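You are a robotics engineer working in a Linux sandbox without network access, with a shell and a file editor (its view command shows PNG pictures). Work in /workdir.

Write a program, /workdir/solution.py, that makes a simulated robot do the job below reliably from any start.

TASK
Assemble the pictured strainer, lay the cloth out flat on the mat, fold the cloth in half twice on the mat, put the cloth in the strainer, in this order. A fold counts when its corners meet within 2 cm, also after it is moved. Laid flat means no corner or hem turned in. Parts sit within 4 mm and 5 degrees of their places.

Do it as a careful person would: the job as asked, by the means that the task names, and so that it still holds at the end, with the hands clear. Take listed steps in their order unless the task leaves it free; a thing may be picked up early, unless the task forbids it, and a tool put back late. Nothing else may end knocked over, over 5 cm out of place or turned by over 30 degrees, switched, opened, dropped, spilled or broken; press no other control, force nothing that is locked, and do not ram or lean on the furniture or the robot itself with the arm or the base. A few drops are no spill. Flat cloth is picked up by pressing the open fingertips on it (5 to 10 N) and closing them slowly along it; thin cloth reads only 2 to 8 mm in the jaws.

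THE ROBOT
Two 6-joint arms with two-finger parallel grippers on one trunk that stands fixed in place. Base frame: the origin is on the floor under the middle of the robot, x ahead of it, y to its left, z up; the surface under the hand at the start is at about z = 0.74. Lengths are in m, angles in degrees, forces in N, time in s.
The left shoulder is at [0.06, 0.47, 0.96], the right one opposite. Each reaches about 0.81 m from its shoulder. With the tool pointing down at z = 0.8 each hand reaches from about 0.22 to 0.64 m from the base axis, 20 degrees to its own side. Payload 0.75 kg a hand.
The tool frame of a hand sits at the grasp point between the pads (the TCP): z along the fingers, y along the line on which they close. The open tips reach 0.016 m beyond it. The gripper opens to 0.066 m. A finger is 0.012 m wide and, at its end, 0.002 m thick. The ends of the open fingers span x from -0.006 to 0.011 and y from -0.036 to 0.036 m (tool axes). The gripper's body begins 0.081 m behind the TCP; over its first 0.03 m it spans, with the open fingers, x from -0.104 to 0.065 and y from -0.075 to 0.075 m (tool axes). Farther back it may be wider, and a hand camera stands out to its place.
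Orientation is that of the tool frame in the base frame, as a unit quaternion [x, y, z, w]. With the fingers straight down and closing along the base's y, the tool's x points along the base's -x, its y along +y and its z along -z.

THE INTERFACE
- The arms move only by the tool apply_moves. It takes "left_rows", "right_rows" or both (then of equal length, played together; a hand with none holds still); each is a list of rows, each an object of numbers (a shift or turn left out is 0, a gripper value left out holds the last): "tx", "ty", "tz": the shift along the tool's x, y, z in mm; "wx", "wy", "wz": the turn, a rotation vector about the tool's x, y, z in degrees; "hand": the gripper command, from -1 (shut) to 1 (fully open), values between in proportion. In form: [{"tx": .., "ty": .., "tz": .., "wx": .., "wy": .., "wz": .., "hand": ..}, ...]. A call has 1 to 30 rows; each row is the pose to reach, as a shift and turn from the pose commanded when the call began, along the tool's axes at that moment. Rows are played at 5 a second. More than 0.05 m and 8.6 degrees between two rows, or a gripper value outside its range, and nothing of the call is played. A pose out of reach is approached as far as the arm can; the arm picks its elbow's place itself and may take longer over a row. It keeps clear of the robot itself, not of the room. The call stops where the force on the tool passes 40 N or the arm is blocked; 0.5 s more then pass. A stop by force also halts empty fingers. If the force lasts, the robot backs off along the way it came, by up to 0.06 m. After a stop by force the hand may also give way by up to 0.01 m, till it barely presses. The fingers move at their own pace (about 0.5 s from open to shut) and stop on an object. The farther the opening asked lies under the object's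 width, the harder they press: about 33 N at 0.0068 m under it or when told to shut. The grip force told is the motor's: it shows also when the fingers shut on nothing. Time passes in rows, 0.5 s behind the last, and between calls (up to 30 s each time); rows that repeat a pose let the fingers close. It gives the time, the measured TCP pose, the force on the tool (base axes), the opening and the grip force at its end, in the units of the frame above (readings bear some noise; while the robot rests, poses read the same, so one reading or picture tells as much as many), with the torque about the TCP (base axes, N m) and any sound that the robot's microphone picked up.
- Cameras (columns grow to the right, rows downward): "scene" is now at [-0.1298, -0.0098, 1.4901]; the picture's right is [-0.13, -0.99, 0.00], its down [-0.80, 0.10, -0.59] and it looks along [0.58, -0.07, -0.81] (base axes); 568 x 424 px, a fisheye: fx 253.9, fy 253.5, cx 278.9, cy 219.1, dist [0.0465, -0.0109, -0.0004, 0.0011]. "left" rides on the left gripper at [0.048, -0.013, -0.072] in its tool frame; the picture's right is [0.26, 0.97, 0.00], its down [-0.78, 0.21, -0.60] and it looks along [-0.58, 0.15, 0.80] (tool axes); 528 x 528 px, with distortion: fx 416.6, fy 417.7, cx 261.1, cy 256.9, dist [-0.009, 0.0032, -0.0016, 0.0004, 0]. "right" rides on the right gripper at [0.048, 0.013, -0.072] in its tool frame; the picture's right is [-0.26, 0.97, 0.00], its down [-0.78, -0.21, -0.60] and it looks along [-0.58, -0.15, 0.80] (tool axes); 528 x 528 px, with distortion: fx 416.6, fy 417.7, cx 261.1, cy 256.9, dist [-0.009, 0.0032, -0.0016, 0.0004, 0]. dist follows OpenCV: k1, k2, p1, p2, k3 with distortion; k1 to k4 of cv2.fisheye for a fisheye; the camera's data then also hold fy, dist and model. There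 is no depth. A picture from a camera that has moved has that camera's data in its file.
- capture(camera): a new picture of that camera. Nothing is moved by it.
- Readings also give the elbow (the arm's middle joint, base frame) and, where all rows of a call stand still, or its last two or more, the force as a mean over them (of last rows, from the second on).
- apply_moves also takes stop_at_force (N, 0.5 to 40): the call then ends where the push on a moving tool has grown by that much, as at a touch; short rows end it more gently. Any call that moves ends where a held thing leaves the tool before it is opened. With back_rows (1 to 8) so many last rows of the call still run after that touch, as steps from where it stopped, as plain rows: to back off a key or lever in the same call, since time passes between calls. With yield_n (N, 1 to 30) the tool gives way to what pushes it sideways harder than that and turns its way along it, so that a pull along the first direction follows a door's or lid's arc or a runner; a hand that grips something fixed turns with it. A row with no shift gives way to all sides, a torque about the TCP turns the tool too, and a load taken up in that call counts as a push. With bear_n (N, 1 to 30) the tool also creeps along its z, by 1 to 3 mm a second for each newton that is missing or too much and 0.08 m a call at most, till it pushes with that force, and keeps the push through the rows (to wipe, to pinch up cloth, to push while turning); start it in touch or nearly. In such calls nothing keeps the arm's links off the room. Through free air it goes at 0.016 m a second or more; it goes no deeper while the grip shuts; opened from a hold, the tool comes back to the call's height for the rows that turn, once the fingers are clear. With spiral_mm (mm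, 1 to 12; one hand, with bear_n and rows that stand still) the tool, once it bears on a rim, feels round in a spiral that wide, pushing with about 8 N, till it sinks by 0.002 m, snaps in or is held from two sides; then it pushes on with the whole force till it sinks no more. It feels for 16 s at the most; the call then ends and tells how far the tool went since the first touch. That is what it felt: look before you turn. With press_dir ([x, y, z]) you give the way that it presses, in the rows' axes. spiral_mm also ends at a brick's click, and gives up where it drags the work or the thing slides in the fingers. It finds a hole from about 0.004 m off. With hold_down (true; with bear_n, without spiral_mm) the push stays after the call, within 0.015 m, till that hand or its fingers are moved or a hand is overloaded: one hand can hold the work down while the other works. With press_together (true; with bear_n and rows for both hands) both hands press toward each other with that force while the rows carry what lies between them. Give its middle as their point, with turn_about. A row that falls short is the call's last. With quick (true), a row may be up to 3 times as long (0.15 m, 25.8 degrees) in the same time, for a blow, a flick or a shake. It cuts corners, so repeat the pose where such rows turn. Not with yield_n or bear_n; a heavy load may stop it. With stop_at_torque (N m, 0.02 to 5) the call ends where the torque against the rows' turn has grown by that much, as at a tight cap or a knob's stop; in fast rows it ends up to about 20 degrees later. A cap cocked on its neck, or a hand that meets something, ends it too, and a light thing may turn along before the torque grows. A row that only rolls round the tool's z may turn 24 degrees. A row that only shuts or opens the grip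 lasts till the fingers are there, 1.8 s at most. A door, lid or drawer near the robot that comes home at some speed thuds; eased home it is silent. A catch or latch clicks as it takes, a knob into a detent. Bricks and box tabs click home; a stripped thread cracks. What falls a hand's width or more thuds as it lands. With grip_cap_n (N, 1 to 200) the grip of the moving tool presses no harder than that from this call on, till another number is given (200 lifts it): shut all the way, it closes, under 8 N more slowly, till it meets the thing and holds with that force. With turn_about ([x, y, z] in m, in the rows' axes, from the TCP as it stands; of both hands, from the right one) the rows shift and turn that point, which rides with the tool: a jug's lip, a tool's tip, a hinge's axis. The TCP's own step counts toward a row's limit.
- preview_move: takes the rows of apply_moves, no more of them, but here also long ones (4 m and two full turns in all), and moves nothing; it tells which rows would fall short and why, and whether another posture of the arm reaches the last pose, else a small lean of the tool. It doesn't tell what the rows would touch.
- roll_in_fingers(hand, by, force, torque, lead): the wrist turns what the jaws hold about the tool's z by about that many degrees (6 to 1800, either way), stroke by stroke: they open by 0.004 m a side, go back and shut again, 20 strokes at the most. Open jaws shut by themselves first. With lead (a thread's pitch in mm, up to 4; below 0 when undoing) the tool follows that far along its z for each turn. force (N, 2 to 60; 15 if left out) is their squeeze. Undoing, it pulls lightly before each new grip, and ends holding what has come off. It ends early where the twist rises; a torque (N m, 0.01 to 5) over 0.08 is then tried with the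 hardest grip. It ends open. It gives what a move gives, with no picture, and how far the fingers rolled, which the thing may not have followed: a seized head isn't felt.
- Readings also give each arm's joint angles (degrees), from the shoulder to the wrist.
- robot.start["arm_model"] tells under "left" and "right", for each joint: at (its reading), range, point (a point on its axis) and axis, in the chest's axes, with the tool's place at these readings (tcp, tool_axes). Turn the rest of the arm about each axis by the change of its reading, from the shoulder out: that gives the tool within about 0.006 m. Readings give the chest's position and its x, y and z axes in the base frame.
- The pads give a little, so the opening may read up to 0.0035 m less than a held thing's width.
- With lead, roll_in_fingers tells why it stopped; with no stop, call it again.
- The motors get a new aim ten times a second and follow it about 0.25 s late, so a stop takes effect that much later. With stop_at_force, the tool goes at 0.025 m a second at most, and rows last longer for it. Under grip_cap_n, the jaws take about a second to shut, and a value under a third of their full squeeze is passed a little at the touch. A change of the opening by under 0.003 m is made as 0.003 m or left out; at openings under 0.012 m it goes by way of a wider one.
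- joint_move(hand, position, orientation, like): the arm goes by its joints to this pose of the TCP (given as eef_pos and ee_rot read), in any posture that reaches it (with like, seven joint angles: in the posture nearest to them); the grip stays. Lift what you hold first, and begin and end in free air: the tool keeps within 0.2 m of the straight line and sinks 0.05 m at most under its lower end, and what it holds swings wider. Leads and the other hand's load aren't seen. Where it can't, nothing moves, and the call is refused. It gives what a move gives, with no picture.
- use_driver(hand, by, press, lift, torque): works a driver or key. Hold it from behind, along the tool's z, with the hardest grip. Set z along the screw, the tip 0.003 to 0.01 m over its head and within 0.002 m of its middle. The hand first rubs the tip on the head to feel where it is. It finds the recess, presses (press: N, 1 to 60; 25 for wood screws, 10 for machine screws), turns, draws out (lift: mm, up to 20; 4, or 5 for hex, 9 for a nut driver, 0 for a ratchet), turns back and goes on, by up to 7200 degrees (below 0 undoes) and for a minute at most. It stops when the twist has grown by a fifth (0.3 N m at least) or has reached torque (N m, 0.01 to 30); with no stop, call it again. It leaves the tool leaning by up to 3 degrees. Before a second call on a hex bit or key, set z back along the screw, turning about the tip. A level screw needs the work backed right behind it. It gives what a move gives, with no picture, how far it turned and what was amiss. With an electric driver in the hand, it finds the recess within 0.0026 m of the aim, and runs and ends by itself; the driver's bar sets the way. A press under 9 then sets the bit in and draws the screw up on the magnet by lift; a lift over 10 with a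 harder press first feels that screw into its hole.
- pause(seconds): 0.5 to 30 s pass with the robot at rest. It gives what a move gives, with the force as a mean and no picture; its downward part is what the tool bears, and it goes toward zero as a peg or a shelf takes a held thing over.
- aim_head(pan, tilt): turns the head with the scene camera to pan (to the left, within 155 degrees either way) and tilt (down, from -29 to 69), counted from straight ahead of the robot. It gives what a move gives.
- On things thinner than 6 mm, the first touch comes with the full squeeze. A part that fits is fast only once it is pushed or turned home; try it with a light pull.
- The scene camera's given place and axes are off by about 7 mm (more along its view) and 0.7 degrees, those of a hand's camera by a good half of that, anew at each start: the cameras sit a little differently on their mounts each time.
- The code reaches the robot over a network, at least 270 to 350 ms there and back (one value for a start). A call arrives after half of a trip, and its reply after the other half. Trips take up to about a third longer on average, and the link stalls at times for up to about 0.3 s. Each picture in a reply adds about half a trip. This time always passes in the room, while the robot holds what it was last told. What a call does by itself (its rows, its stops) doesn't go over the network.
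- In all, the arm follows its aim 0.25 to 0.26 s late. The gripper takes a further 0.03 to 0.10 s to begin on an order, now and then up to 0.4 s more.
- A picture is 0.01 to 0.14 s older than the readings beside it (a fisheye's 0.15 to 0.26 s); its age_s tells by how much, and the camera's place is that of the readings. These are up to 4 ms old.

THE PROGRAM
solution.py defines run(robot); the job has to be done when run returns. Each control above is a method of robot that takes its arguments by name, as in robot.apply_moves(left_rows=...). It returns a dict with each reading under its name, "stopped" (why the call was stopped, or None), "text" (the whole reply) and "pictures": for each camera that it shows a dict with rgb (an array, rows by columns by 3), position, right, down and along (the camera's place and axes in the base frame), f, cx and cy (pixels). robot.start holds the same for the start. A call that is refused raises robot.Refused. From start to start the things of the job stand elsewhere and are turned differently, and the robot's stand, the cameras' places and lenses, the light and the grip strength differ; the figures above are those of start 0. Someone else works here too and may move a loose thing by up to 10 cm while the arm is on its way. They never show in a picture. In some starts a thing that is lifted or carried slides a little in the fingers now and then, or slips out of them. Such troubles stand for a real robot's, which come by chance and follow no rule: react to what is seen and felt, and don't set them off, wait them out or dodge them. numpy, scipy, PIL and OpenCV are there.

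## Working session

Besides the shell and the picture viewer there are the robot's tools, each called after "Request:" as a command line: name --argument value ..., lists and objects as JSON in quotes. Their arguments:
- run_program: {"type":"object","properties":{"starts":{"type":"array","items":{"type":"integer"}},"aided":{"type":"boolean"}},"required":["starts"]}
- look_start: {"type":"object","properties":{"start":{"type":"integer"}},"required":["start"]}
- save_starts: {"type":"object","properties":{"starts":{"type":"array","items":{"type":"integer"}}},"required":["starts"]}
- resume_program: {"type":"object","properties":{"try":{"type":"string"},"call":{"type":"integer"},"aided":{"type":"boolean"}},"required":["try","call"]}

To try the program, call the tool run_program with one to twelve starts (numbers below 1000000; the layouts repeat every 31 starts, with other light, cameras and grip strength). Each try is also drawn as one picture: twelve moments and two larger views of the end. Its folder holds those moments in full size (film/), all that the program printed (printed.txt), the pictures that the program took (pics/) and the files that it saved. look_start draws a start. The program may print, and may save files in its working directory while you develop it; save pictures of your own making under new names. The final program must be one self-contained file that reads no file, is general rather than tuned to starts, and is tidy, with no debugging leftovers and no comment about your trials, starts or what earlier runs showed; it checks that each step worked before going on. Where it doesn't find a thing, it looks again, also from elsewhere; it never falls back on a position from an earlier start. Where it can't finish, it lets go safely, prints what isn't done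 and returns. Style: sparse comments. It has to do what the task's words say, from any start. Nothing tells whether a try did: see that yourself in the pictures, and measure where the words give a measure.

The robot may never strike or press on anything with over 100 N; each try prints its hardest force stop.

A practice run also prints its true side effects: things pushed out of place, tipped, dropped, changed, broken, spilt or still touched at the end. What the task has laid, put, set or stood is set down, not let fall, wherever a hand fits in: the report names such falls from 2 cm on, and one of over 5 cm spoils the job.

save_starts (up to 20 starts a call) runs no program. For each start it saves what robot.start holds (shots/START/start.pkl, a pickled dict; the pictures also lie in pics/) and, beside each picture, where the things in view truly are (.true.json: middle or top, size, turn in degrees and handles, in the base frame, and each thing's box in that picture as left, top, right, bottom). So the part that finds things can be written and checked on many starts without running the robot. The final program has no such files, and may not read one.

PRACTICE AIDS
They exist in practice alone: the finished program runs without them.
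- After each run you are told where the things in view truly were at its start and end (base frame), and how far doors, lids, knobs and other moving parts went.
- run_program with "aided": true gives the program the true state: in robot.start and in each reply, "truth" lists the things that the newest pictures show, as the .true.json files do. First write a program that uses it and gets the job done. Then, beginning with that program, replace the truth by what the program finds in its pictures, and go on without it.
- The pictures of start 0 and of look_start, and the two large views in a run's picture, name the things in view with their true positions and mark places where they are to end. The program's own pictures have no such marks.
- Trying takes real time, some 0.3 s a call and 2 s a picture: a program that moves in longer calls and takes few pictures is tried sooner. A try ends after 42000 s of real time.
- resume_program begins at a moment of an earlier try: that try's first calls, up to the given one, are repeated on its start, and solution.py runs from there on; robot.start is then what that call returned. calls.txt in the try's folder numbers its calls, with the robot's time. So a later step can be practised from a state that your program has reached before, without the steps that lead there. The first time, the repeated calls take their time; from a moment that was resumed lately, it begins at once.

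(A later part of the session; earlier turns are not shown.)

```bash
cd /workdir; cat src/75_steps.py
```

```text
# ---------------------------------------------------------------- spreading, folding and stowing the cloth

VARIANT = dict(hem=0, hem_release='low', near=1, margin=0.002, two_opening=0.044, hem_opening=0.04, touch=0.005, two_release='sweep', bias=0.001, stow='tip', stow_opening=0.055, spring=0.007, way=-135)  # DBG
RELEASES = dict(leave=(0, dict(opening=0.04, sweep=0.0)), sweep=(30, dict(opening=0.016, sweep=0.028, lift=0.005)), wide=(0, dict(opening=0.06)), plain=(0, dict(opening=0.03)), back=(-25, dict(opening=0.03)), ahead=(30, dict(opening=0.03)), low=(0, dict(opening=0.04, lift=-0.007)))  # DBG
# Where the fingertips meet, along the hem and inward from a corner, and their opening (mm).
STYLES = [(14, 11, 32), (14, 16, 40)]
PLEAT = 0.015
AWAY = toward(0)


def landing(end, way, length, drag=0.04):
    """A way for the fingertips that lays hanging cloth down so that it trails behind them."""
    s = np.linspace(0, 1, 8)[:, None]
    path = end - way * (length + drag) * (1 - s) + UP * (length - 0.004) * (1 - 0.25 * s - 0.75 * s ** 2.5)
    return [path[0] + UP * 0.03, *path]


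def part(routes, first, end=None):
    return {arm: route[first:end] for arm, route in routes.items()}


class Laundry(Handling):
    def __init__(self, rig, mat, sieve):
        super().__init__(rig, mat, sieve)
        # The flat cloth's place: on the mat, and as far as it allows in both arms' reach.
        self.place = self.middle + [-0.025, np.clip(-0.4 * self.middle[1], -0.025, 0.01), 0]
        # For the second fold both hands take the strip by that end which lies nearer to the robot's middle.
        self.side = 1 if self.middle[1] > -0.02 else -1
        self.slant = -self.side * 30 * (self.side * self.middle[1] < 0.03)
        self.strip = self.middle + ([-0.04, self.side * 0.018, 0] if self.slant else
                                    [-0.075, np.clip(self.side * 0.1 - self.middle[1], -0.025, 0.028), 0])

    def on_mat(self, points, margin=0.0):
        return square_distance(self.mat, points).max() < MAT_HALF - margin

    def over_edge(self, end, length, low):
        """A landing that draws the hanging cloth up over the table's near edge, which unrolls its hem."""
        marks = (0.02, length + 0.04), (-0.08, length + 0.025), (-0.08, low), (0.01, low)
        return [at([self.middle[0] - MAT_HALF + x, end[1]], TABLE + z) for x, z in marks] + [end]

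    def lay(self, routes, way, style, turns=None):
        """Follow the routes down to the mat and let go there."""
        lean, options = RELEASES[style]
        if not self.carry(routes, turns, step=0.018, lean=np.cross(-way, UP) * lean):
            return False
        dbg_cloth('laid', self, DBG.get('pairs')); dbg([(arm.name, int(norm(upright(arm.tool())[0])), mm(tips(arm.tool()) - routes[arm][-1])) for arm in routes], dbg_widths(self))  # DBG
        self.release(way * ('sweep' in options), **options)
        return True

    # ------------------------------------------------------------ spreading

    def take_corner(self, sight, skip):
        """Pinch a corner of the outline, with the left hand if it gets there. Returns the arm that holds it."""
        corners = sight.corners[skip:] + sight.corners[:skip]
        for arm, corner in itertools.product(self.rig.arms, corners):
            pinches = {arm: Pinch(corner.place + corner.inward * 0.015, heading(corner.inward) + 90, 0.042, slack=45)}
            cost, poses = self.choose(pinches)
            if cost < 8:
                dbg('CORNER', arm.name, corner.place, corner.doubt, 'off', dbg_off(self, corner.place), cost)  # DBG
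                return arm if self.pinch(pinches, poses, tries=2) else None
        raise Failed('no corner of the cloth is in reach')

    def hang(self, arm, point, roll):
        """Lift the held cloth clear of the table and bring it to point, with the wrist at that angle."""
        T = arm.tool(arm.goal)
        here, inward = tips(T), unit(at(point - tips(T), 0))
        swing = arm.bearing(point) + roll - arm.bearing(here) - wrap(heading(-upright(T)[1][:, 0]) - arm.bearing(here))
        self.rig.park(self.rig.other(arm))
        return self.carry({arm: [here + inward * 0.03 + UP * 0.11, at(here + inward * 0.11, 1.09), point]}, {arm: np.array([0, 0.6, 1]) * swing})

    def second_pinches(self, sight, held):
        """Costs and pinches for the right hand: on a corner next to the held one, or on a hem by the farthest."""
        farthest = norm(sight.outline - held).max()
        for corner in sight.corners:
            distance = norm(corner.place - held)
            if distance > max(farthest - 0.015, SIDE):
                for hem in sight.legs(corner):
                    length = min(norm(hem - corner.place), 0.11)
                    spot = corner.place + unit(hem - corner.place) * max(length - 0.02, 0.02)
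                    inward = sight.inward(spot, 0.015)
                    yield (corner.doubt + abs(corner.angle - 90) / 30 + 3 - 30 * length,
                           Pinch(spot + inward * 0.011, heading(inward), 0.032, slack=30, creep=0.006))
            elif distance > 0.19:
                yield 2 * corner.doubt - 1, self.corner_pinch(corner, unit(held - corner.place))[0]

    def trail(self):
        """The left hand draws the hanging cloth down along the mat. Returns the right hand's pinch on it."""
        rig, start = self.rig, np.array([0.42, min(self.middle[1], -0.01), 1.13])
        end = at(start + [0, 0.36, 0], MAT_TOP + 0.02)
        for roll, limit in ((-30, 4), (60, 5), (15, np.inf)):
            if not self.hang(rig.left, start, roll):
                return None
            rig.rest(1)
            if not self.carry({rig.left: [start + [0, 0.02, -0.04], end]}, step=0.02):
                return None
            sight = self.look(end - [0.02, 0.26, 0], 0.17)
            dbg_cloth('kite', self)  # DBG
            for cost, pinch in sorted(self.second_pinches(sight, end), key=lambda option: option[0]) if sight.found else []:
                dbg('tip', cost, pinch.spot[:2], 'off', dbg_off(self, pinch.spot), norm(pinch.spot - end))  # DBG
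                poses = cost < limit and self.choose({rig.right: pinch})[1]
                if poses:
                    return {rig.right: pinch}, poses
                if cost > limit:
                    break
        return None

    def open_out(self, sight, skip):
        """Hang the cloth from a corner, take it with the other hand as well, and lay it out."""
        rig, arm = self.rig, self.take_corner(sight, skip)
        if arm is rig.right:
            if self.hang(arm, np.array([0.36, self.middle[1] - 0.06, 1.1]), 0):
                self.carry({arm: [at([0.34, 0.13], MAT_TOP + 0.02)]}, step=0.02)
            return False
        second = arm and self.trail()
        if not second or not self.pinch(*second, tries=2):
            return False
        points = self.held_at()
        width = norm(points[rig.left] - points[rig.right]) - 0.01
        return self.through({arm: p + UP * 0.05 for arm, p in points.items()}) and self.lay_out(self.stretch(width), 0.02, False, 'sweep')

    def line(self, middle, width):
        return {arm: middle + [0, arm.side * width / 2, 0] for arm in self.rig.arms}

    def through(self, *stages, step=0.025):
        return self.carry({arm: [stage[arm] for stage in stages] for arm in stages[0]}, step=step)

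    def stretch(self, width):
        """Part the hands over the mat till the cloth just holds them back; returns how far apart they are then, or None if it is lost."""
        rig, high, lags = self.rig, at([0.45, self.place[1] + 0.015], 1.01), []
        for wanted in np.arange(width - 0.012, 0.4, 0.012):
            if not self.through(self.line(high, wanted), step=0.025):
                return None
            width = tips(rig.left.tool())[1] - tips(rig.right.tool())[1]
            dbg('stretching', wanted, width, dbg_widths(self))  # DBG
            lags.append(wanted - width)
            if len(lags) > 2 and lags[-1] > min(np.min(lags[1:]), 0.003) + 0.0045:
                break
        dbg('stretched', 0.0, width, dbg_widths(self)); dbg_cloth('taut', self)  # DBG
        return width - 0.002

    def laying_path(self, width, gathered, away):
        length = min(SIDE - gathered, SIDE ** 2 / (width + 0.025))
        end = self.place + [0, max(0, self.middle[1] - 0.145 + width / 2 - self.place[1]), 0.008]
        ahead = AWAY * (SIDE / 2 - gathered)
        return self.over_edge(end + ahead, SIDE - gathered, SIDE - gathered - 0.035) if away else landing(end - ahead, -AWAY, length)

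    def lay_out(self, width, gathered, away, style):
        """Lay the cloth that hangs between the hands down, away from the robot or toward it."""
        if width is None:
            return False
        first, *path = [self.line(p, width) for p in self.laying_path(width, gathered, away)]
        if not self.through(first):
            return False
        self.rig.rest(0.8)
        dbg_cloth('curtain', self); dbg(dbg_widths(self))  # DBG
        return self.lay({arm: [stage[arm] for stage in path] for arm in self.rig.arms}, AWAY if away else -AWAY, style)

    @staticmethod
    def corner_pinch(corner, along, straight=False):
        """A pinch across that hem of the corner which runs most nearly along the given way; also the hem's direction."""
        inset, depth, opening = np.array(STYLES[VARIANT['hem']]) / 1000
        side = np.sign(np.cross(along, corner.inward)[2]) or 1
        hem = along if straight else spin(-45 * side) @ corner.inward
        inward = spin(90 * side) @ hem
        return Pinch(corner.place + hem * inset + inward * depth, heading(inward), opening, slack=45, creep=0.006), hem

    def pair_job(self, sight, a, b):
        """Pinches at the corners a (left hand) and b, and the way from there to the mat."""
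        rig, along, straight = self.rig, unit(b.place - a.place), sight.off_hem(a, b) < 0.04
        inset, depth, opening = np.array(STYLES[VARIANT['hem']]) / 1000
        (left, left_hem), (right, right_hem) = self.corner_pinch(a, along, straight), self.corner_pinch(b, -along, straight)
        pinches, middle, apart = {rig.left: left, rig.right: right}, (left.spot + right.spot) / 2, left.spot - right.spot
        swing, width = wrap(90 - heading(apart)), np.clip(norm(b.place - a.place), 0.262, 0.272) - 2 * inset + 0.003
        inward = unit(sight.points.mean(0) - middle)
        near = (spin(swing) @ inward)[0] > 0
        away = not near or VARIANT['near']
        path = self.laying_path(width, depth + opening / 2, away)
        lifts = [middle + inward * 0.01 + UP * 0.04, at(middle + inward * 0.04, 0.87), at(middle * 0.6 + path[0] * 0.4, 0.96),
                 at(middle * 0.3 + path[0] * 0.7, 1.02)]
        shares = np.array([0, 0, 0.5] + [1] * (len(path) + 1))
        slack = max(min(norm(apart), width) - 0.017, 0.15)
        widths = [norm(apart) - 0.004] + [slack] * 3 + [width] * len(path)
        routes = {arm: [p + spin(swing * s) @ unit(apart) * arm.side * w / 2 for p, s, w in zip(lifts + path, shares, widths)] for arm in rig.arms}
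        turns = {arm: (swing + wrap(heading(-apart) - heading(hem))) * shares for arm, hem in zip(rig.arms, (left_hem, -right_hem))}
        cost, poses = self.choose(pinches, routes, turns)
        return cost + abs(swing) / 60 + 3 * near, pinches, poses, routes, turns, width if straight else None, slack, away, near

    def lay_by_corners(self, sight, pairs):
        """Lift the cloth by two corners and lay it on the mat."""
        best = np.inf,
        for doubt, a, b in pairs:
            for pair in ((a, b), (b, a)):
                if doubt + 1 < best[0] and pair[0].place[1] > pair[1].place[1] - 0.08:
                    job = self.pair_job(sight, *pair)
                    dbg('hem', doubt, job[0], [dbg_off(self, c.place) for c in pair], [dbg_ids(self, c.place)[0] for c in pair], job[5] is not None)  # DBG
                    best = min(best, (doubt + job[0] / 3,) + job[1:], key=lambda b: b[0])
        if best[0] == np.inf:
            raise Failed('no two corners of the cloth are in reach')
        _, pinches, poses, routes, turns, width, slack, away, near = best
        dbg('chosen', 'near' if near else 'far', 'away' if away else 'toward')  # DBG
        if not (self.pinch(pinches, poses) and self.carry(part(routes, 0, 1)) and self.carry(part(routes, 1, 4), part(turns, 1, 4))):
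            return False
        _, depth, opening = np.array(STYLES[VARIANT['hem']]) / 1000
        return self.lay_out(width or self.stretch(slack + 0.01), depth + opening / 2, away, 'plain' if near else VARIANT['hem_release'])

    def lies_flat(self, sight):
        if sight.area < 0.93:
            return False
        corners, sides, stray = sight.rectangle()
        dbg('flat?', sight.area, mm(sides[:3]), mm(sides[3:]), stray, [dbg_off(self, p) for p in corners], corners.mean(0) - self.place, heading(corners[3] + corners[2] - corners[0] - corners[1]))  # DBG
        return sides.min() > 0.256 and stray < 0.012 and self.on_mat(corners, -0.008)

    def spread(self, sight=None):
        """Lay the cloth flat on the mat; returns the sight of it."""
        pair_tries = misses = 0
        for _ in range(14):
            sight = sight or self.find()
            DBG['pairs'] = None; dbg_cloth('STATE', self); dbg_time()  # DBG
            if self.lies_flat(sight) and False or dbg_flat(self):
                return sight
            pairs = [pair for pair in sight.pairs() if pair[0] < (9 if sight.area > 0.7 else 7)][:3]
            by_pair = pairs and sight.area > 0.33 and abs(sight.middle[1]) < 0.25 and pair_tries < (6 if sight.area > 0.7 else 2)
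            try:
                if by_pair:
                    pair_tries += 1
                    VARIANT.update(hem=(pair_tries - 1) // 2 % 2); dbg('HEM', VARIANT['hem'], VARIANT['hem_release'])  # DBG
                    done = self.lay_by_corners(sight, pairs)
                else:
                    pair_tries = 0
                    done = self.open_out(sight, misses % 3)
                    misses = 0 if done else misses + 1
            except Failed as trouble:
                dbg('TROUBLE', trouble)  # DBG
                pair_tries, done = 6 if by_pair else 0, False
            dbg('STEP', 'hem' if by_pair else 'corner', done, dbg_widths(self))  # DBG
            if self.rig.holding:
                self.put_down()
            sight = self.find(self.place if done else sight.middle)
        raise Failed('the cloth could not be laid flat')

    # ------------------------------------------------------------ folding

    def hang_job(self, pinches, path, way, swing=0.0):
        """Cost, poses, routes and turns for lifting the pinched cloth and laying it along the path, turned by swing."""
        middle = np.mean([pinch.spot for pinch in pinches.values()], 0)
        lifts = [middle + UP * 0.04, *np.linspace(at(middle, path[0][2]), path[0], 4)]
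        swings = np.broadcast_to(swing, len(path))
        swings = np.r_[np.array([0, 0, 1 / 3, 2 / 3]) * swings[0], swings]
        routes = {arm: [p + spin(s) @ (pinch.spot - middle) for p, s in zip(lifts + path[1:], swings)] for arm, pinch in pinches.items()}
        turns = dict.fromkeys(pinches, swings)
        cost, poses = self.choose(pinches, routes, turns)
        return cost + abs(swings[-1]) / 90, pinches, poses, routes, turns, way

    def fold(self, job, release, **firmness):
        cost, pinches, poses, routes, turns, way = job
        if cost == np.inf:
            raise Failed('the hands do not reach across the cloth')
        dbg('fold plan', cost, [(arm.name, p.spot[:2], int(turns[arm][-1])) for arm, p in pinches.items()], heading(way))  # DBG
        crease = np.mean([p.spot for p in pinches.values()], 0); DBG['pairs'] = dbg_pairs(self, crease, list(pinches.values())[0].closing)  # DBG
        if not self.pinch(pinches, poses, **firmness):
            return False
        dbg_cloth('gathered', self, DBG['pairs'])  # DBG
        if not (self.carry(part(routes, 0, 2), step=0.018) and self.carry(part(routes, 2, 5), part(turns, 2, 5), step=0.018)):
            return False
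        self.rig.rest(0.8)
        dbg_cloth('lifted', self, DBG['pairs']); dbg(dbg_widths(self), [tips(arm.tool()) for arm in pinches]); self.rig.look()  # DBG
        return self.lay(part(routes, 5), way, release, {arm: t[5:] - t[4] for arm, t in turns.items()})

    def halve(self, pinches, length, release):
        """Lift the cloth by a pleat in each hand, so that both halves hang, and lay it down with the fold away from the robot."""
        along = pinches[self.rig.left].spot - pinches[self.rig.right].spot
        way = toward(self.slant)
        end = self.folded + way * (SIDE / 4 - PLEAT) + UP * 0.009
        middle = end - way * 0.07 + UP * 0.034
        path = self.over_edge(middle, SIDE / 2 - PLEAT, length) + [end]
        swings = wrap(90 - heading(along)) + self.slant * np.array([0, 0, 0, 0, 1, 1])
        return self.fold(self.hang_job(pinches, path, way, swings), release)

    def fold_once(self, sight):
        """The upper half is left a little shorter, so that the second fold can be lifted by the lower layer."""
        quad = sight.rectangle()[0]
        ends = (quad[0] + quad[3]) / 2, (quad[1] + quad[2]) / 2
        along = unit(ends[0] - ends[1])
        self.folded = self.strip
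        return self.halve({arm: Pinch(end - along * arm.side * 0.025 + spin(90) @ along * VARIANT['margin'], heading(along) + 90, 0.04)
                           for arm, end in zip(self.rig.arms, ends)}, 0.085, 'sweep')

    def fold_again(self, sight):
        quad = sight.quad()
        self.folded = at([self.strip[0], max(0.01, self.middle[1] - 0.08)], MAT_TOP)
        hem, crease = (quad[0] + quad[1]) / 2, (quad[2] + quad[3]) / 2
        across = unit(crease - hem)
        bias = spin(90 * self.side) @ across * VARIANT['bias']
        pinches = [Pinch(crease - across * 0.017 + bias, heading(across) + 90, VARIANT['two_opening']),
                   Pinch(hem + across * VARIANT['touch'] + bias, heading(across) + 90, VARIANT['hem_opening'], edge=1)]
        return self.halve(dict(zip(self.rig.arms, pinches[::self.side])), 0.075, VARIANT['two_release'])

    def square_up(self, sight, corners):
        """Press the corners of a diagonal down, and stretch it if it is the shorter one."""
        quad = sight.quad()
        lengths = norm(quad[:2] - quad[2:])
        near, far = sight.rectangle()[0][[corners, corners + 2]]
        short = (lengths[1 - corners] - lengths[corners]) / 2
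        pull, outward = short + VARIANT['spring'] if short > 0.003 else 0, unit(near - far)
        dbg('diagonal', corners, short, pull)  # DBG
        strokes = [Pinch(near + outward * (pull - 0.016), heading(outward), 0, pull, slack=90, press=4),
                   Pinch(far + outward * 0.016, heading(-outward), 0, slack=90, press=5)]
        return self.smooth(dict(zip(self.rig.arms, strokes[::-1] if corners else strokes)), 0.008)

    def pat(self, sight):
        """Press the stack of corners down."""
        quad = sight.quad()
        corner = quad[1 if self.side > 0 else 0]
        outward = unit(corner - quad.mean(0))
        return self.smooth({self.rig.right: Pinch(corner - outward * 0.022, heading(outward), 0, slack=90, press=5)}, 0.012)

    # ------------------------------------------------------------ stowing

    def stow(self, sight, place, corner):
        """Take the folded cloth by its closed corner, and lay it into the sieve."""
        quad, way, opening = sight.quad(), toward(VARIANT['way']), VARIANT['stow_opening']
        outward = unit(quad[corner] - quad.mean(0))
        reach = 0.095
        if VARIANT['stow'] == 'mid':  # DBG
            outward = unit((quad[corner] + quad[VARIANT['other']]) / 2 - quad.mean(0)); reach = 0.067  # DBG
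        edge = quad.mean(0) + outward * ((sight.outline - quad.mean(0)) @ outward).max()
        inset = opening - 0.01
        pinch = Pinch(edge - outward * inset, heading(-outward), opening, slide=opening / 2, scoop=6)
        first, *path = landing(place + way * (reach - inset) + UP * 0.009, way, 2 * reach - inset)
        dbg('stow', place)  # DBG
        arm = self.rig.left if outward[1] > 0 and place[2] < 0.76 else self.rig.right
        job = self.hang_job({arm: pinch}, [first + UP * 0.025] + path, way, wrap(heading(way) - heading(outward)))
        return self.fold(job, 'leave', least=0.003)
```

```bash
cd /workdir; cat exp/mat.py exp/e13.py build.py
```

```text
def zlog(work, tag):
    """Held pair, free pair (top minus bottom), held minus free, and the corner hand from both."""
    if not truth('cloth'):
        return
    c = true_corners(work.mat); DBG['corners'] = c
    (hb, ht), (fb, ft), arm = DBG['zed']
    i = lambda v: mm(v).round().astype(int).tolist()
    held, free = (c[hb] + c[ht]) / 2, (c[fb] + c[ft]) / 2
    dbg('Z', tag, 'held', i(c[ht] - c[hb]), 'free', i(c[ft] - c[fb]), 'h-f', i(held - free), 'h-tip', i(held - tips(arm.tool())),
        'f', i(free - [0, 0, MAT_TOP]), 'z', i(c[[fb, ft, ht, hb], 2][:3] - MAT_TOP) + i(c[[hb], 2] - MAT_TOP), 'most', int(1000 * norm(c[:, None] - c[None]).max()), dbg_widths(work))


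def fold_once(self, sight):
    rig, V = self.rig, VARIANT
    quad = sight.rectangle()[0]
    ends = (quad[0] + quad[3]) / 2, (quad[1] + quad[2]) / 2
    along = unit(ends[0] - ends[1])
    pinches = {arm: Pinch(end - along * arm.side * 0.025, heading(along) + 90, 0.04) for arm, end in zip(rig.arms, ends)}
    half = norm(ends[0] - ends[1]) / 2 - 0.025
    crease = np.clip(self.middle[1] - 0.06, -0.07, 0.02)
    self.folded = at([self.edge - V['overhang'] + SIDE / 2, crease + SIDE / 4], MAT_TOP)
    first, last = min(crease + 0.12, 0.07), crease + PLEAT
    x = 0.025 - V['overhang']
    marks = [(90, 0.062, 0, 0.16), (90, -0.038, 0, 0.145), (90, -0.038, 0, 0.085)] + [
        [(75, -0.011, 0, 0.085), (55, 0.009, 0.15, 0.07), (35, 0.014, 0.4, 0.05), (15, x + 0.007, 0.7, 0.03), (3, x, 0.9, 0.02), (3, x, 1, 0.013)],
        [(90, 0.054, 0, 0.085), (75, 0.094, 0, 0.05), (50, 0.094, 0.2, 0.03), (25, 0.054, 0.55, 0.022), (7, x + 0.007, 0.9, 0.018), (3, x, 1, 0.013)]][V['turn']]
    path = [np.array([self.edge + x, first + (last - first) * share, TABLE + z]) + toward(way) * half for way, x, share, z in marks]
    swings = wrap(90 - heading(along)) + np.array(marks)[:, 0] - 90
    return self.fold(self.hang_job(pinches, path, toward(-90), swings), 'sweep')


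ATTITUDES = np.array(list(itertools.product(range(10, 61, 5), range(-20, 41, 5), range(-30, 41, 5))), float)


def sideways(arm, point, roll, lean, pitch, skew=0):
    """The pose of a hand that reaches in from its side, with the fingers above each other, rolled over away from the robot."""
    R = spin(-arm.side * skew) @ tool_down(0, lean, -90 * arm.side) @ turn(-UP * arm.side * np.radians(roll)) @ turn([0, np.radians(pitch), 0])
    return pose(point - R[:, 2] * TIP, R)


def side_route(self, arm, points, rolls, leans, skews, joints):
    poses, before = [], np.array([leans[0], 0, skews[0]])
    for point, roll, lean, skew in zip(points, rolls, leans, skews):
        costs = np.abs(ATTITUDES - [lean, 0, skew]).sum(1) + ((ATTITUDES - before) ** 2).sum(1) / 25
        for before in ATTITUDES[np.argsort(costs)[:700]]:
            T = sideways(arm, point, roll, *before)
            q = arm.reach(T, margin=2) if self.crowding(T) < 0.7 else None
            if q is not None and q[4] > 0.3 and np.abs(q - joints).max() < 1.3:
                break
        else:
            dbg('no side pose', arm.name, point, roll)
            raise Failed('the hands do not reach across the cloth')
        dbg('side', arm.name, point, int(roll), before, np.degrees(q).round()) if os.environ.get('LEGS') else None
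        poses, joints = poses + [T], q
    return poses


def creep(self, routes, step, **options):
    """Follow the routes in short moves, taking out after each what the joints have lagged."""
    paths = self.lines(routes, step)
    for i in range(len(next(iter(paths.values())))):
        if not self.play(part(paths, i, i + 1), **options):
            return False
        dbg('creep', [(mm(difference(arm.tool(), arm.tool(arm.goal)))[:3].tolist(), round(1000 * (lower_tip(arm) - TABLE), 1)) for arm in paths])
        for arm in paths:
            arm.bias = arm.bias + 0.7 * np.clip(arm.goal - arm.q, -0.02, 0.02)
    return True


def lower_tip(arm):
    return apply(arm.tool(), [[0, y * (arm.width / 2 + 0.002), TIP] for y in (1, -1)])[:, 2].min()


Rig.creep = creep
BITE = 0.02


def clamp_job(self, arm, rim):
    """Poses and openings that slide the lower finger along the mat's edge under the cloth's rim, and bring the other down on it."""
    V = VARIANT
    marks = [(inward, z, FULL_OPEN) for inward, z in ((-0.04, 0.13), (-0.036, 0.008), (-0.02, 0.0025), (-0.008, V['clear']), (0.006, V['clear']), (BITE, 0.003))] + [
        (BITE, 0.003 + 0.01 * s, FULL_OPEN * (1 - s)) for s in (0.25, 0.5, 0.7, 0.85, 1)]
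    for lean, skew in itertools.product((55, 50, 45, 40), (0, 5, 10, 15, 20, 25)):
        across = spin(-arm.side * skew) @ [0, -arm.side * np.cos(np.radians(lean)), np.sin(np.radians(lean))]
        poses = [sideways(arm, at(rim, TABLE + z) - [0, arm.side * inward, 0] + (opening / 2 + 0.002) * across, 0, lean, 0, skew) for inward, z, opening in marks]
        if all(arm.reach(T, margin=2) is not None and self.crowding(T) < 0.9 for T in poses):
            dbg('clamp', arm.name, lean, skew, tips(poses[-1]))
            return poses, [mark[2] for mark in marks], lean, skew
    raise Failed('the hands do not reach the mat\'s edge')


def clamp(self, jobs):
    rig, V, arms = self.rig, VARIANT, list(jobs)
    poses = {arm: job[0] for arm, job in jobs.items()}

    def log(tag, i):
        dbg(tag, [(mm(difference(arm.tool(), poses[arm][i]))[:3].tolist(), last_force(arm)) for arm in arms]); zlog(self, tag)
        rig.look(arms[0])

    if len(arms) == 1:
        rig.park(rig.other(*arms))
    rig.go({arm: route[0] for arm, route in poses.items()})
    for lift in (0, 0.001, 0.002):
        rig.follow(part(poses, 1, 2), 0.02)
        rig.settle(arms, 0.0015, 0.7, 2)
        if rig.creep({arm: [shifted(T, UP * lift) for T in route[2:6]] for arm, route in poses.items()}, 0.0075):
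            break
    log('under', 5)
    paths = rig.lines(part(poses, 6), 0.05)
    rig.play(paths, {arm: np.interp(np.linspace(0, 1, len(path)), np.linspace(0, 1, 5), jobs[arm][1][6:]) for arm, path in paths.items()})
    rig.holding += arms
    log('clamped', -1)
    return self.has_cloth()


def unclamp(self, routes):
    rig = self.rig
    rig.holding = []
    paths = rig.lines(part(routes, 0, 1), 0.003)
    rig.play(paths, {arm: np.linspace(0, 0.016, len(path) + 1)[1:] for arm, path in paths.items()})
    zlog(self, 'opened')
    rig.follow(part(routes, 1, 2), 0.008)
    zlog(self, 'left'); rig.look(list(routes)[0])
    rig.follow(part(routes, 2), 0.018)
    zlog(self, 'released')


def fold_again(self, sight):
    rig, V = self.rig, VARIANT
    quad = sight.quad()
    hem, crease, far_crease, far_hem = quad
    sides = {rig.left: (hem, far_hem), rig.right: (crease, far_crease)}
    if truth('cloth'):
        c = true_corners(self.mat)
        DBG['zed'] = [sorted(dbg_ids(self, p, 2), key=lambda i: c[i, 2]) for p in (hem, far_hem)] + [rig.left]
        DBG['pairs'] = []
        dbg('seen off', mm(c[DBG['zed'][0]] - hem).round().tolist(), mm(c[DBG['zed'][1]] - far_hem).round().tolist(), 'quad', mm(quad)[:, :2].round().tolist())
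    zlog(self, 'before')
    x = self.middle[0] - MAT_HALF - 0.01
    if not x - 0.04 < hem[0] < x:
        raise Failed('the strip does not overhang')
    jobs, routes = {}, {}
    for arm, (near, far) in sides.items():
        along = unit(far - near)
        jobs[arm] = poses, _, lean, skew = self.clamp_job(arm, near + along * (x - near[0]))
        first = tips(poses[-1])
        last = at(first + along * ((far + near - 2 * first) @ along + V['bias']), MAT_TOP + V['high']) + [0, arm.side * V['wider'], 0]
        s = np.array([0.08, 0.18, 0.3, 0.42, 0.54, 0.66, 0.78, 0.9, 1])
        points = first + (last - first) * s[:, None] + np.sin(np.pi * s)[:, None] * [0, 0, V['apex']]
        rolls, leans = 180 * (s + 0.08 * np.sin(2 * np.pi * s)), 60 + 0 * s
        leans[-2:] = 55, 50
        away = points[-1] + [(0, arm.side * y, z) for y, z in ((-0.003, 0.005), (BITE + 0.004, 0.006), (BITE + 0.01, 0.03), (BITE + 0.01, 0.07), (BITE + 0.01, 0.11))]
        rolls, leans = np.r_[rolls, rolls[-1] * np.array([1, 1, 0.9, 0.8, 0.7])], np.r_[leans, 50, 50, 45, 40, 35]
        routes[arm] = self.side_route(arm, np.r_[points, away], rolls, leans, np.r_[skew + (V['skew'] - skew) * s, [V['skew']] * 5], arm.reach(poses[-1], margin=0))
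    if not self.clamp(jobs):
        return False
    cuts = 0, 4, 9
    for a, b in zip(cuts, cuts[1:]):
        rig.follow(part(routes, a, b), 0.014)
        zlog(self, f'leg{b}')
        if not self.has_cloth():
            return False
    rig.settle(rig.arms, 0.002, 1, 2)
    zlog(self, 'laid'); rig.look(rig.left)
    self.unclamp(part(routes, -5))
    return True


def pat(self, sight, corner):
    """Press the stack of corners down."""
    quad = sight.quad()
    outward = unit(quad[corner] - quad.mean(0))
    done = self.smooth({self.rig.left: Pinch(quad[corner] - outward * 0.02, heading(outward), 0, slack=90, press=5)}, 0.013)
    zlog(self, 'patted')
    return done


def slide_job(self, arm, spot, place, swing, yaw):
    poses, cost, lean, joints = [], 0, 0, None
    for share in np.linspace(0, 1, 9):
        p = at(spot + (place - spot) * min(1, 1.6 * share), MAT_TOP + 0.006)
        for lean in sorted(range(-28, 29, 4), key=lambda a: abs(a) + 0.5 * abs(a - lean)):
            R = tool_down(yaw + swing * share, lean)
            T = pose(p + UP * 0.006 * abs(R[2, 0]) - R[:, 2] * TIP, R)
            q = arm.reach(T, margin=3)
            if q is not None and (joints is None or np.abs(q - joints).max() < 1) and self.crowding(T) < 0.5:
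                break
        else:
            return np.inf, arm, None
        poses, cost, joints = poses + [T], cost + abs(lean), q
    return cost, arm, poses


def slide(self, spot, place, swing):
    """Press the open fingertips on the folded cloth, and draw it to the place, turning it by swing."""
    rig, V = self.rig, VARIANT
    for cost, arm, poses in sorted((self.slide_job(arm, spot, place, swing, yaw) for arm in rig.arms for yaw in range(0, 360, 20)), key=lambda job: job[0]):
        if cost == np.inf:
            raise Failed('the hands do not reach across the cloth')
        above = self.way_up({arm: poses[0]})
        if above and self.way_up({arm: poses[-1]}):
            break
    dbg('slide', arm.name, cost, spot, place, swing)
    rig.park(rig.other(arm))
    rig.go({arm: above[arm][-1]})
    rig.move(arm, above[arm][0], shifted(poses[0], UP * 0.016), step=0.025)
    rig.settle([arm], 0.002, 1, 2)
    rig.move(arm, poses[0], step=0.006, force=-V['drag'] * UP)
    dbg('pressed', mm(difference(arm.tool(), poses[0]))[:3].tolist(), last_force(arm)); zlog(self, 'D pressed')
    for i in (1, 3, 5, 7):
        way = unit(at(tips(poses[i + 1]) - tips(poses[i - 1]), 0)) * (i < 6)
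        if not rig.move(arm, *poses[i:i + 2], step=0.008, force=V['drag'] * (0.4 * way - UP)):
            break
        dbg('drawn', mm(difference(arm.tool(), poses[i + 1]))[:3].tolist(), round(np.degrees(difference(arm.tool(), poses[i + 1])[5])), last_force(arm)); zlog(self, f'D {i}')
    rig.move(arm, shifted(arm.tool(), UP * 0.002), shifted(arm.tool(), UP * 0.02), step=0.01)
    self.withdraw([arm])
    zlog(self, 'D done')
    return True


def bring(self, sight, corner, way, place):
    quad = sight.quad()
    swing = wrap(way - heading(quad[corner] - quad.mean(0)))
    return self.slide(quad.mean(0), place, swing + 360 * (swing < -150))


def stow_clamped(self, sight, place):
    rig, V, arm = self.rig, VARIANT, self.rig.right
    quad, way = sight.quad(), toward(-135)
    near, far = quad[1], quad[2]
    x = self.middle[0] - MAT_HALF - 0.01
    dbg('overhang', near[0] - x)
    job = self.clamp_job(arm, near + unit(far - near) * (x - near[0]))
    first, T = tips(job[0][-1]), job[0][-1]
    path = landing(place + way * 0.068 + UP * 0.016, way, 0.165)
    route = [first + [0.005, 0.005, 0.03], first + [0.03, 0.03, 0.12], at(first + [0.06, 0.04, 0], path[0][2]), path[0] + UP * 0.02] + path[1:]
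    route += [path[-1] + (0, y, z) for y, z in ((0.002, 0.004), (-BITE - 0.002, 0.016), (-BITE - 0.008, 0.04), (-BITE - 0.008, 0.11))]
    legs = self.plan({arm: T}, {arm: route}, None, np.cross(toward(90), UP) * V['carry'])[1]
    if not legs:
        raise Failed('no plan')
    routes = {arm: [leg[arm] for leg in legs]}
    dbg('leans', [int(norm(upright(T)[0])) for T in routes[arm]])
    zlog(self, 'S before')
    if not self.clamp({arm: job}):
        return False
    rig.follow(part(routes, 0, 4), 0.018)
    rig.rest(0.8)
    zlog(self, 'S hung'); rig.look()
    if not self.has_cloth():
        return False
    rig.follow(part(routes, 4, -4), 0.016)
    zlog(self, 'S laid')
    self.unclamp(part(routes, -4))
    return True


def stow(self, sight, place, corner):
    rig, V = self.rig, VARIANT
    quad, way = sight.quad(), toward(V['way'])
    outward = unit(quad[corner] - quad.mean(0))
    tip = quad.mean(0) + outward * ((sight.outline - quad.mean(0)) @ outward).max()
    style = V['stow']
    if style == 'pleat':
        pinch, inset, options = Pinch(tip - outward * 0.052, heading(outward), 0.066, press=10), 0.085, dict(opening=0.06)
    else:
        inset = V['inset']
        pinch, options = Pinch(tip - outward * inset, heading(outward) + 90, 0.066, press=8), dict(opening=0.05)
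    first, *path = landing(place + way * (0.095 - inset) + UP * 0.011, way, 0.19 - inset)
    dbg('stow', place, style, inset)
    cost, pinches, poses, routes, turns, way = self.hang_job({rig.right: pinch}, [first + UP * 0.025] + path, way, wrap(heading(way) - heading(outward)))
    if cost == np.inf:
        raise Failed('no plan')
    zlog(self, 'S before')
    if not self.pinch(pinches, poses, least=0.002, tries=2):
        return False
    zlog(self, 'S gathered'); rig.look(rig.right)
    if not (self.carry(part(routes, 0, 2), step=0.018) and self.carry(part(routes, 2, 5), part(turns, 2, 5), step=0.018)):
        return False
    rig.rest(0.5)
    zlog(self, 'S hung'); rig.look()
    if not self.carry(part(routes, 5), step=0.018):
        return False
    zlog(self, 'S laid')
    self.release(**options)
    zlog(self, 'S released')
    return True


for f in (fold_once, fold_again, side_route, clamp_job, clamp, unclamp, stow, pat, slide_job, slide, bring, stow_clamped):
    setattr(Laundry, f.__name__, f)
VARIANT.update(overhang=-0.01, turn=0, clear=0.0008, skew=5, bias=-0.007, wider=0.005, high=0.016, apex=0.095, stow='pleat', drag=4, carry=40)


def clear_sieve(rig, mat):
    work = Assembly(rig, mat)
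    for _ in range(2):
        t = truth('strain sieve')[0]
        sieve = pose(at(apply(mat, np.array(t['top']) - truth('mat')[0]['top']), TABLE), spin(wrap(t['yaw'], 90)))
        held = work.take_sieve(rig.left, sieve, 180)
        if held is not None:
            place = pose([0.37, 0.545, TABLE], sieve[:3, :3])
            rig.move(rig.left, *(T @ inverse(held) for T in (shifted(sieve, UP * 0.01), shifted(place, UP * 0.01), place)), step=0.03)
            work.let_go(rig.left, 0.026)
            return
        rig.look(rig.left)


def cloth_trials(robot, rig, mat, sieve, s, limit):
    work = Laundry(rig, mat, sieve)
    sight = None
    DBG.update(limit=limit, hems=s)

    def attempt(step, *a):
        if DBG['t'] > limit + 300:
            raise Overtime
        try:
            done = step(sight, *a)
        except Failed as e:
            dbg('TROUBLE', e); done = False
        if rig.holding:
            work.put_down()
        return done

    def report(tag, done, radius):
        sight = work.find(work.folded, radius if done else 0.19)
        q, sides, stray = sight.rectangle()
        dbg_cloth(tag, work, DBG['pairs'] or []); dbg('shape', done, sight.area, np.round(sides * 1000), stray)
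        return sight

    for t in range(6):
        k = s + 5 * t
        VARIANT.update(variant(k))
        dbg('VARIANT', s, t, VARIANT)
        sight = work.spread(sight)
        dbg_cloth('FLAT', work)
        for n in range(4):
            quad = sight.quad()
            lengths = norm(quad[:2] - quad[2:])
            if n and abs(lengths[0] - lengths[1]) < 0.006:
                break
            for corners in np.argsort(-lengths)[1 if n else 0:]:
                attempt(work.square_up, corners)
            sight = work.find(sight.middle)
            dbg_cloth('SQUARED', work); work.lies_flat(sight)
        done = attempt(work.fold_once)
        sight = report('FOLD1', done, 0.17)
        if done and sight.area < 0.62:
            done = attempt(work.fold_again)
            sight = report('FOLD2', done, 0.14)
            if done and sight.area < 0.36:
                attempt(work.pat, 3)
                sight = report('PATTED', done, 0.14)
                y = mat[1, 3] + 0.035
                for n in range(3):
                    c, quad = true_corners(mat), sight.quad()
                    if norm(c[:, None] - c[None]).max() > 0.045 or DBG['t'] > limit + 200:
                        break
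                    corner = np.argmin(norm(quad - c.mean(0)))
                    DBG['zed'][2] = rig.right
                    pleat = n == 2
                    work.folded = at([0.37 if pleat else mat[0, 3] - MAT_HALF - 0.024 + 0.068, y], MAT_TOP)
                    for again in range(3):
                        attempt(work.bring, corner, 135 if pleat else -135, work.folded)
                        sight = report('BROUGHT', True, 0.14)
                        corner, quad = 0 if pleat else 1, sight.quad()
                        if pleat or abs(quad[1, 0] - work.folded[0] + 0.068) < 0.008:
                            break
                    work.folded = at([0.39, y - 0.06], MAT_TOP)
                    if pleat:
                        VARIANT.update(way=-135)
                        done = attempt(work.stow, work.folded, corner)
                    else:
                        done = attempt(work.stow_clamped, work.folded)
                    sight = report('MOVED', done, 0.14)
                return


def variant(k):
    return dict(turn=k // 2 % 2, clear=(0.0008, 0.0013)[k % 2], drag=(3, 5)[k // 2 % 2], carry=(40, 25)[k % 2])


def run(robot):
    rig, mat, sieve = restore(robot)
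    try:
        rig.take(robot.aim_head(pan=0, tilt=45))
        rig.park()
        clear_sieve(rig, mat)
        cloth_trials(robot, rig, mat, sieve, which(robot), LIMIT)
    except Overtime:
        dbg('OVERTIME')
    except Exception as e:
        dbg('FAILED', e, traceback.format_exc()); print('FAILED', e)


LIMIT = 450
"""build.py MAIN [final | RUN:CALL...]: concatenates src/ with the given main into solution.py; starts embed stored calibrations"""
import sys,glob,re,pickle,zlib,base64
main=sys.argv[1]; final=sys.argv[2:]==['final']
parts=[f for f in sorted(glob.glob('/workdir/src/[0-8]*.py')) if not(final and 'dbg' in f)]+main.split('+')
s=''.join(open(f).read() for f in parts)
if final: s=''.join(l for l in s.splitlines(True) if not l.rstrip().endswith('# DBG')); s=re.sub(r'\n{4,}','\n\n\n',s).rstrip()+'\n'
else:
    states={}
    for spec in sys.argv[2:]:
        if spec=='fresh':
            for g in glob.glob('/workdir/state/*.pkl'):
                st=pickle.load(open(g,'rb'))[1]; states[-1-st['start']]=dict(st,truth={'mat':st['truth']['mat']})
            continue
        run,call=spec.split(':'); t=[float(l.split()[1]) for l in open(f'/workdir/runs/{run}/calls.txt') if l.split()[0]==call][0]
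        states[t]=pickle.load(open(f"/workdir/state/{re.search(r'start([0-9]+)',run)[1]}.pkl",'rb'))[1]
    s+='\n\nrun = recorded(run)\nSTATES = '+repr(base64.b64encode(zlib.compress(pickle.dumps(states))).decode())+'\n'
open('/workdir/solution.py','w').write(s); compile(s,'solution.py','exec')
```

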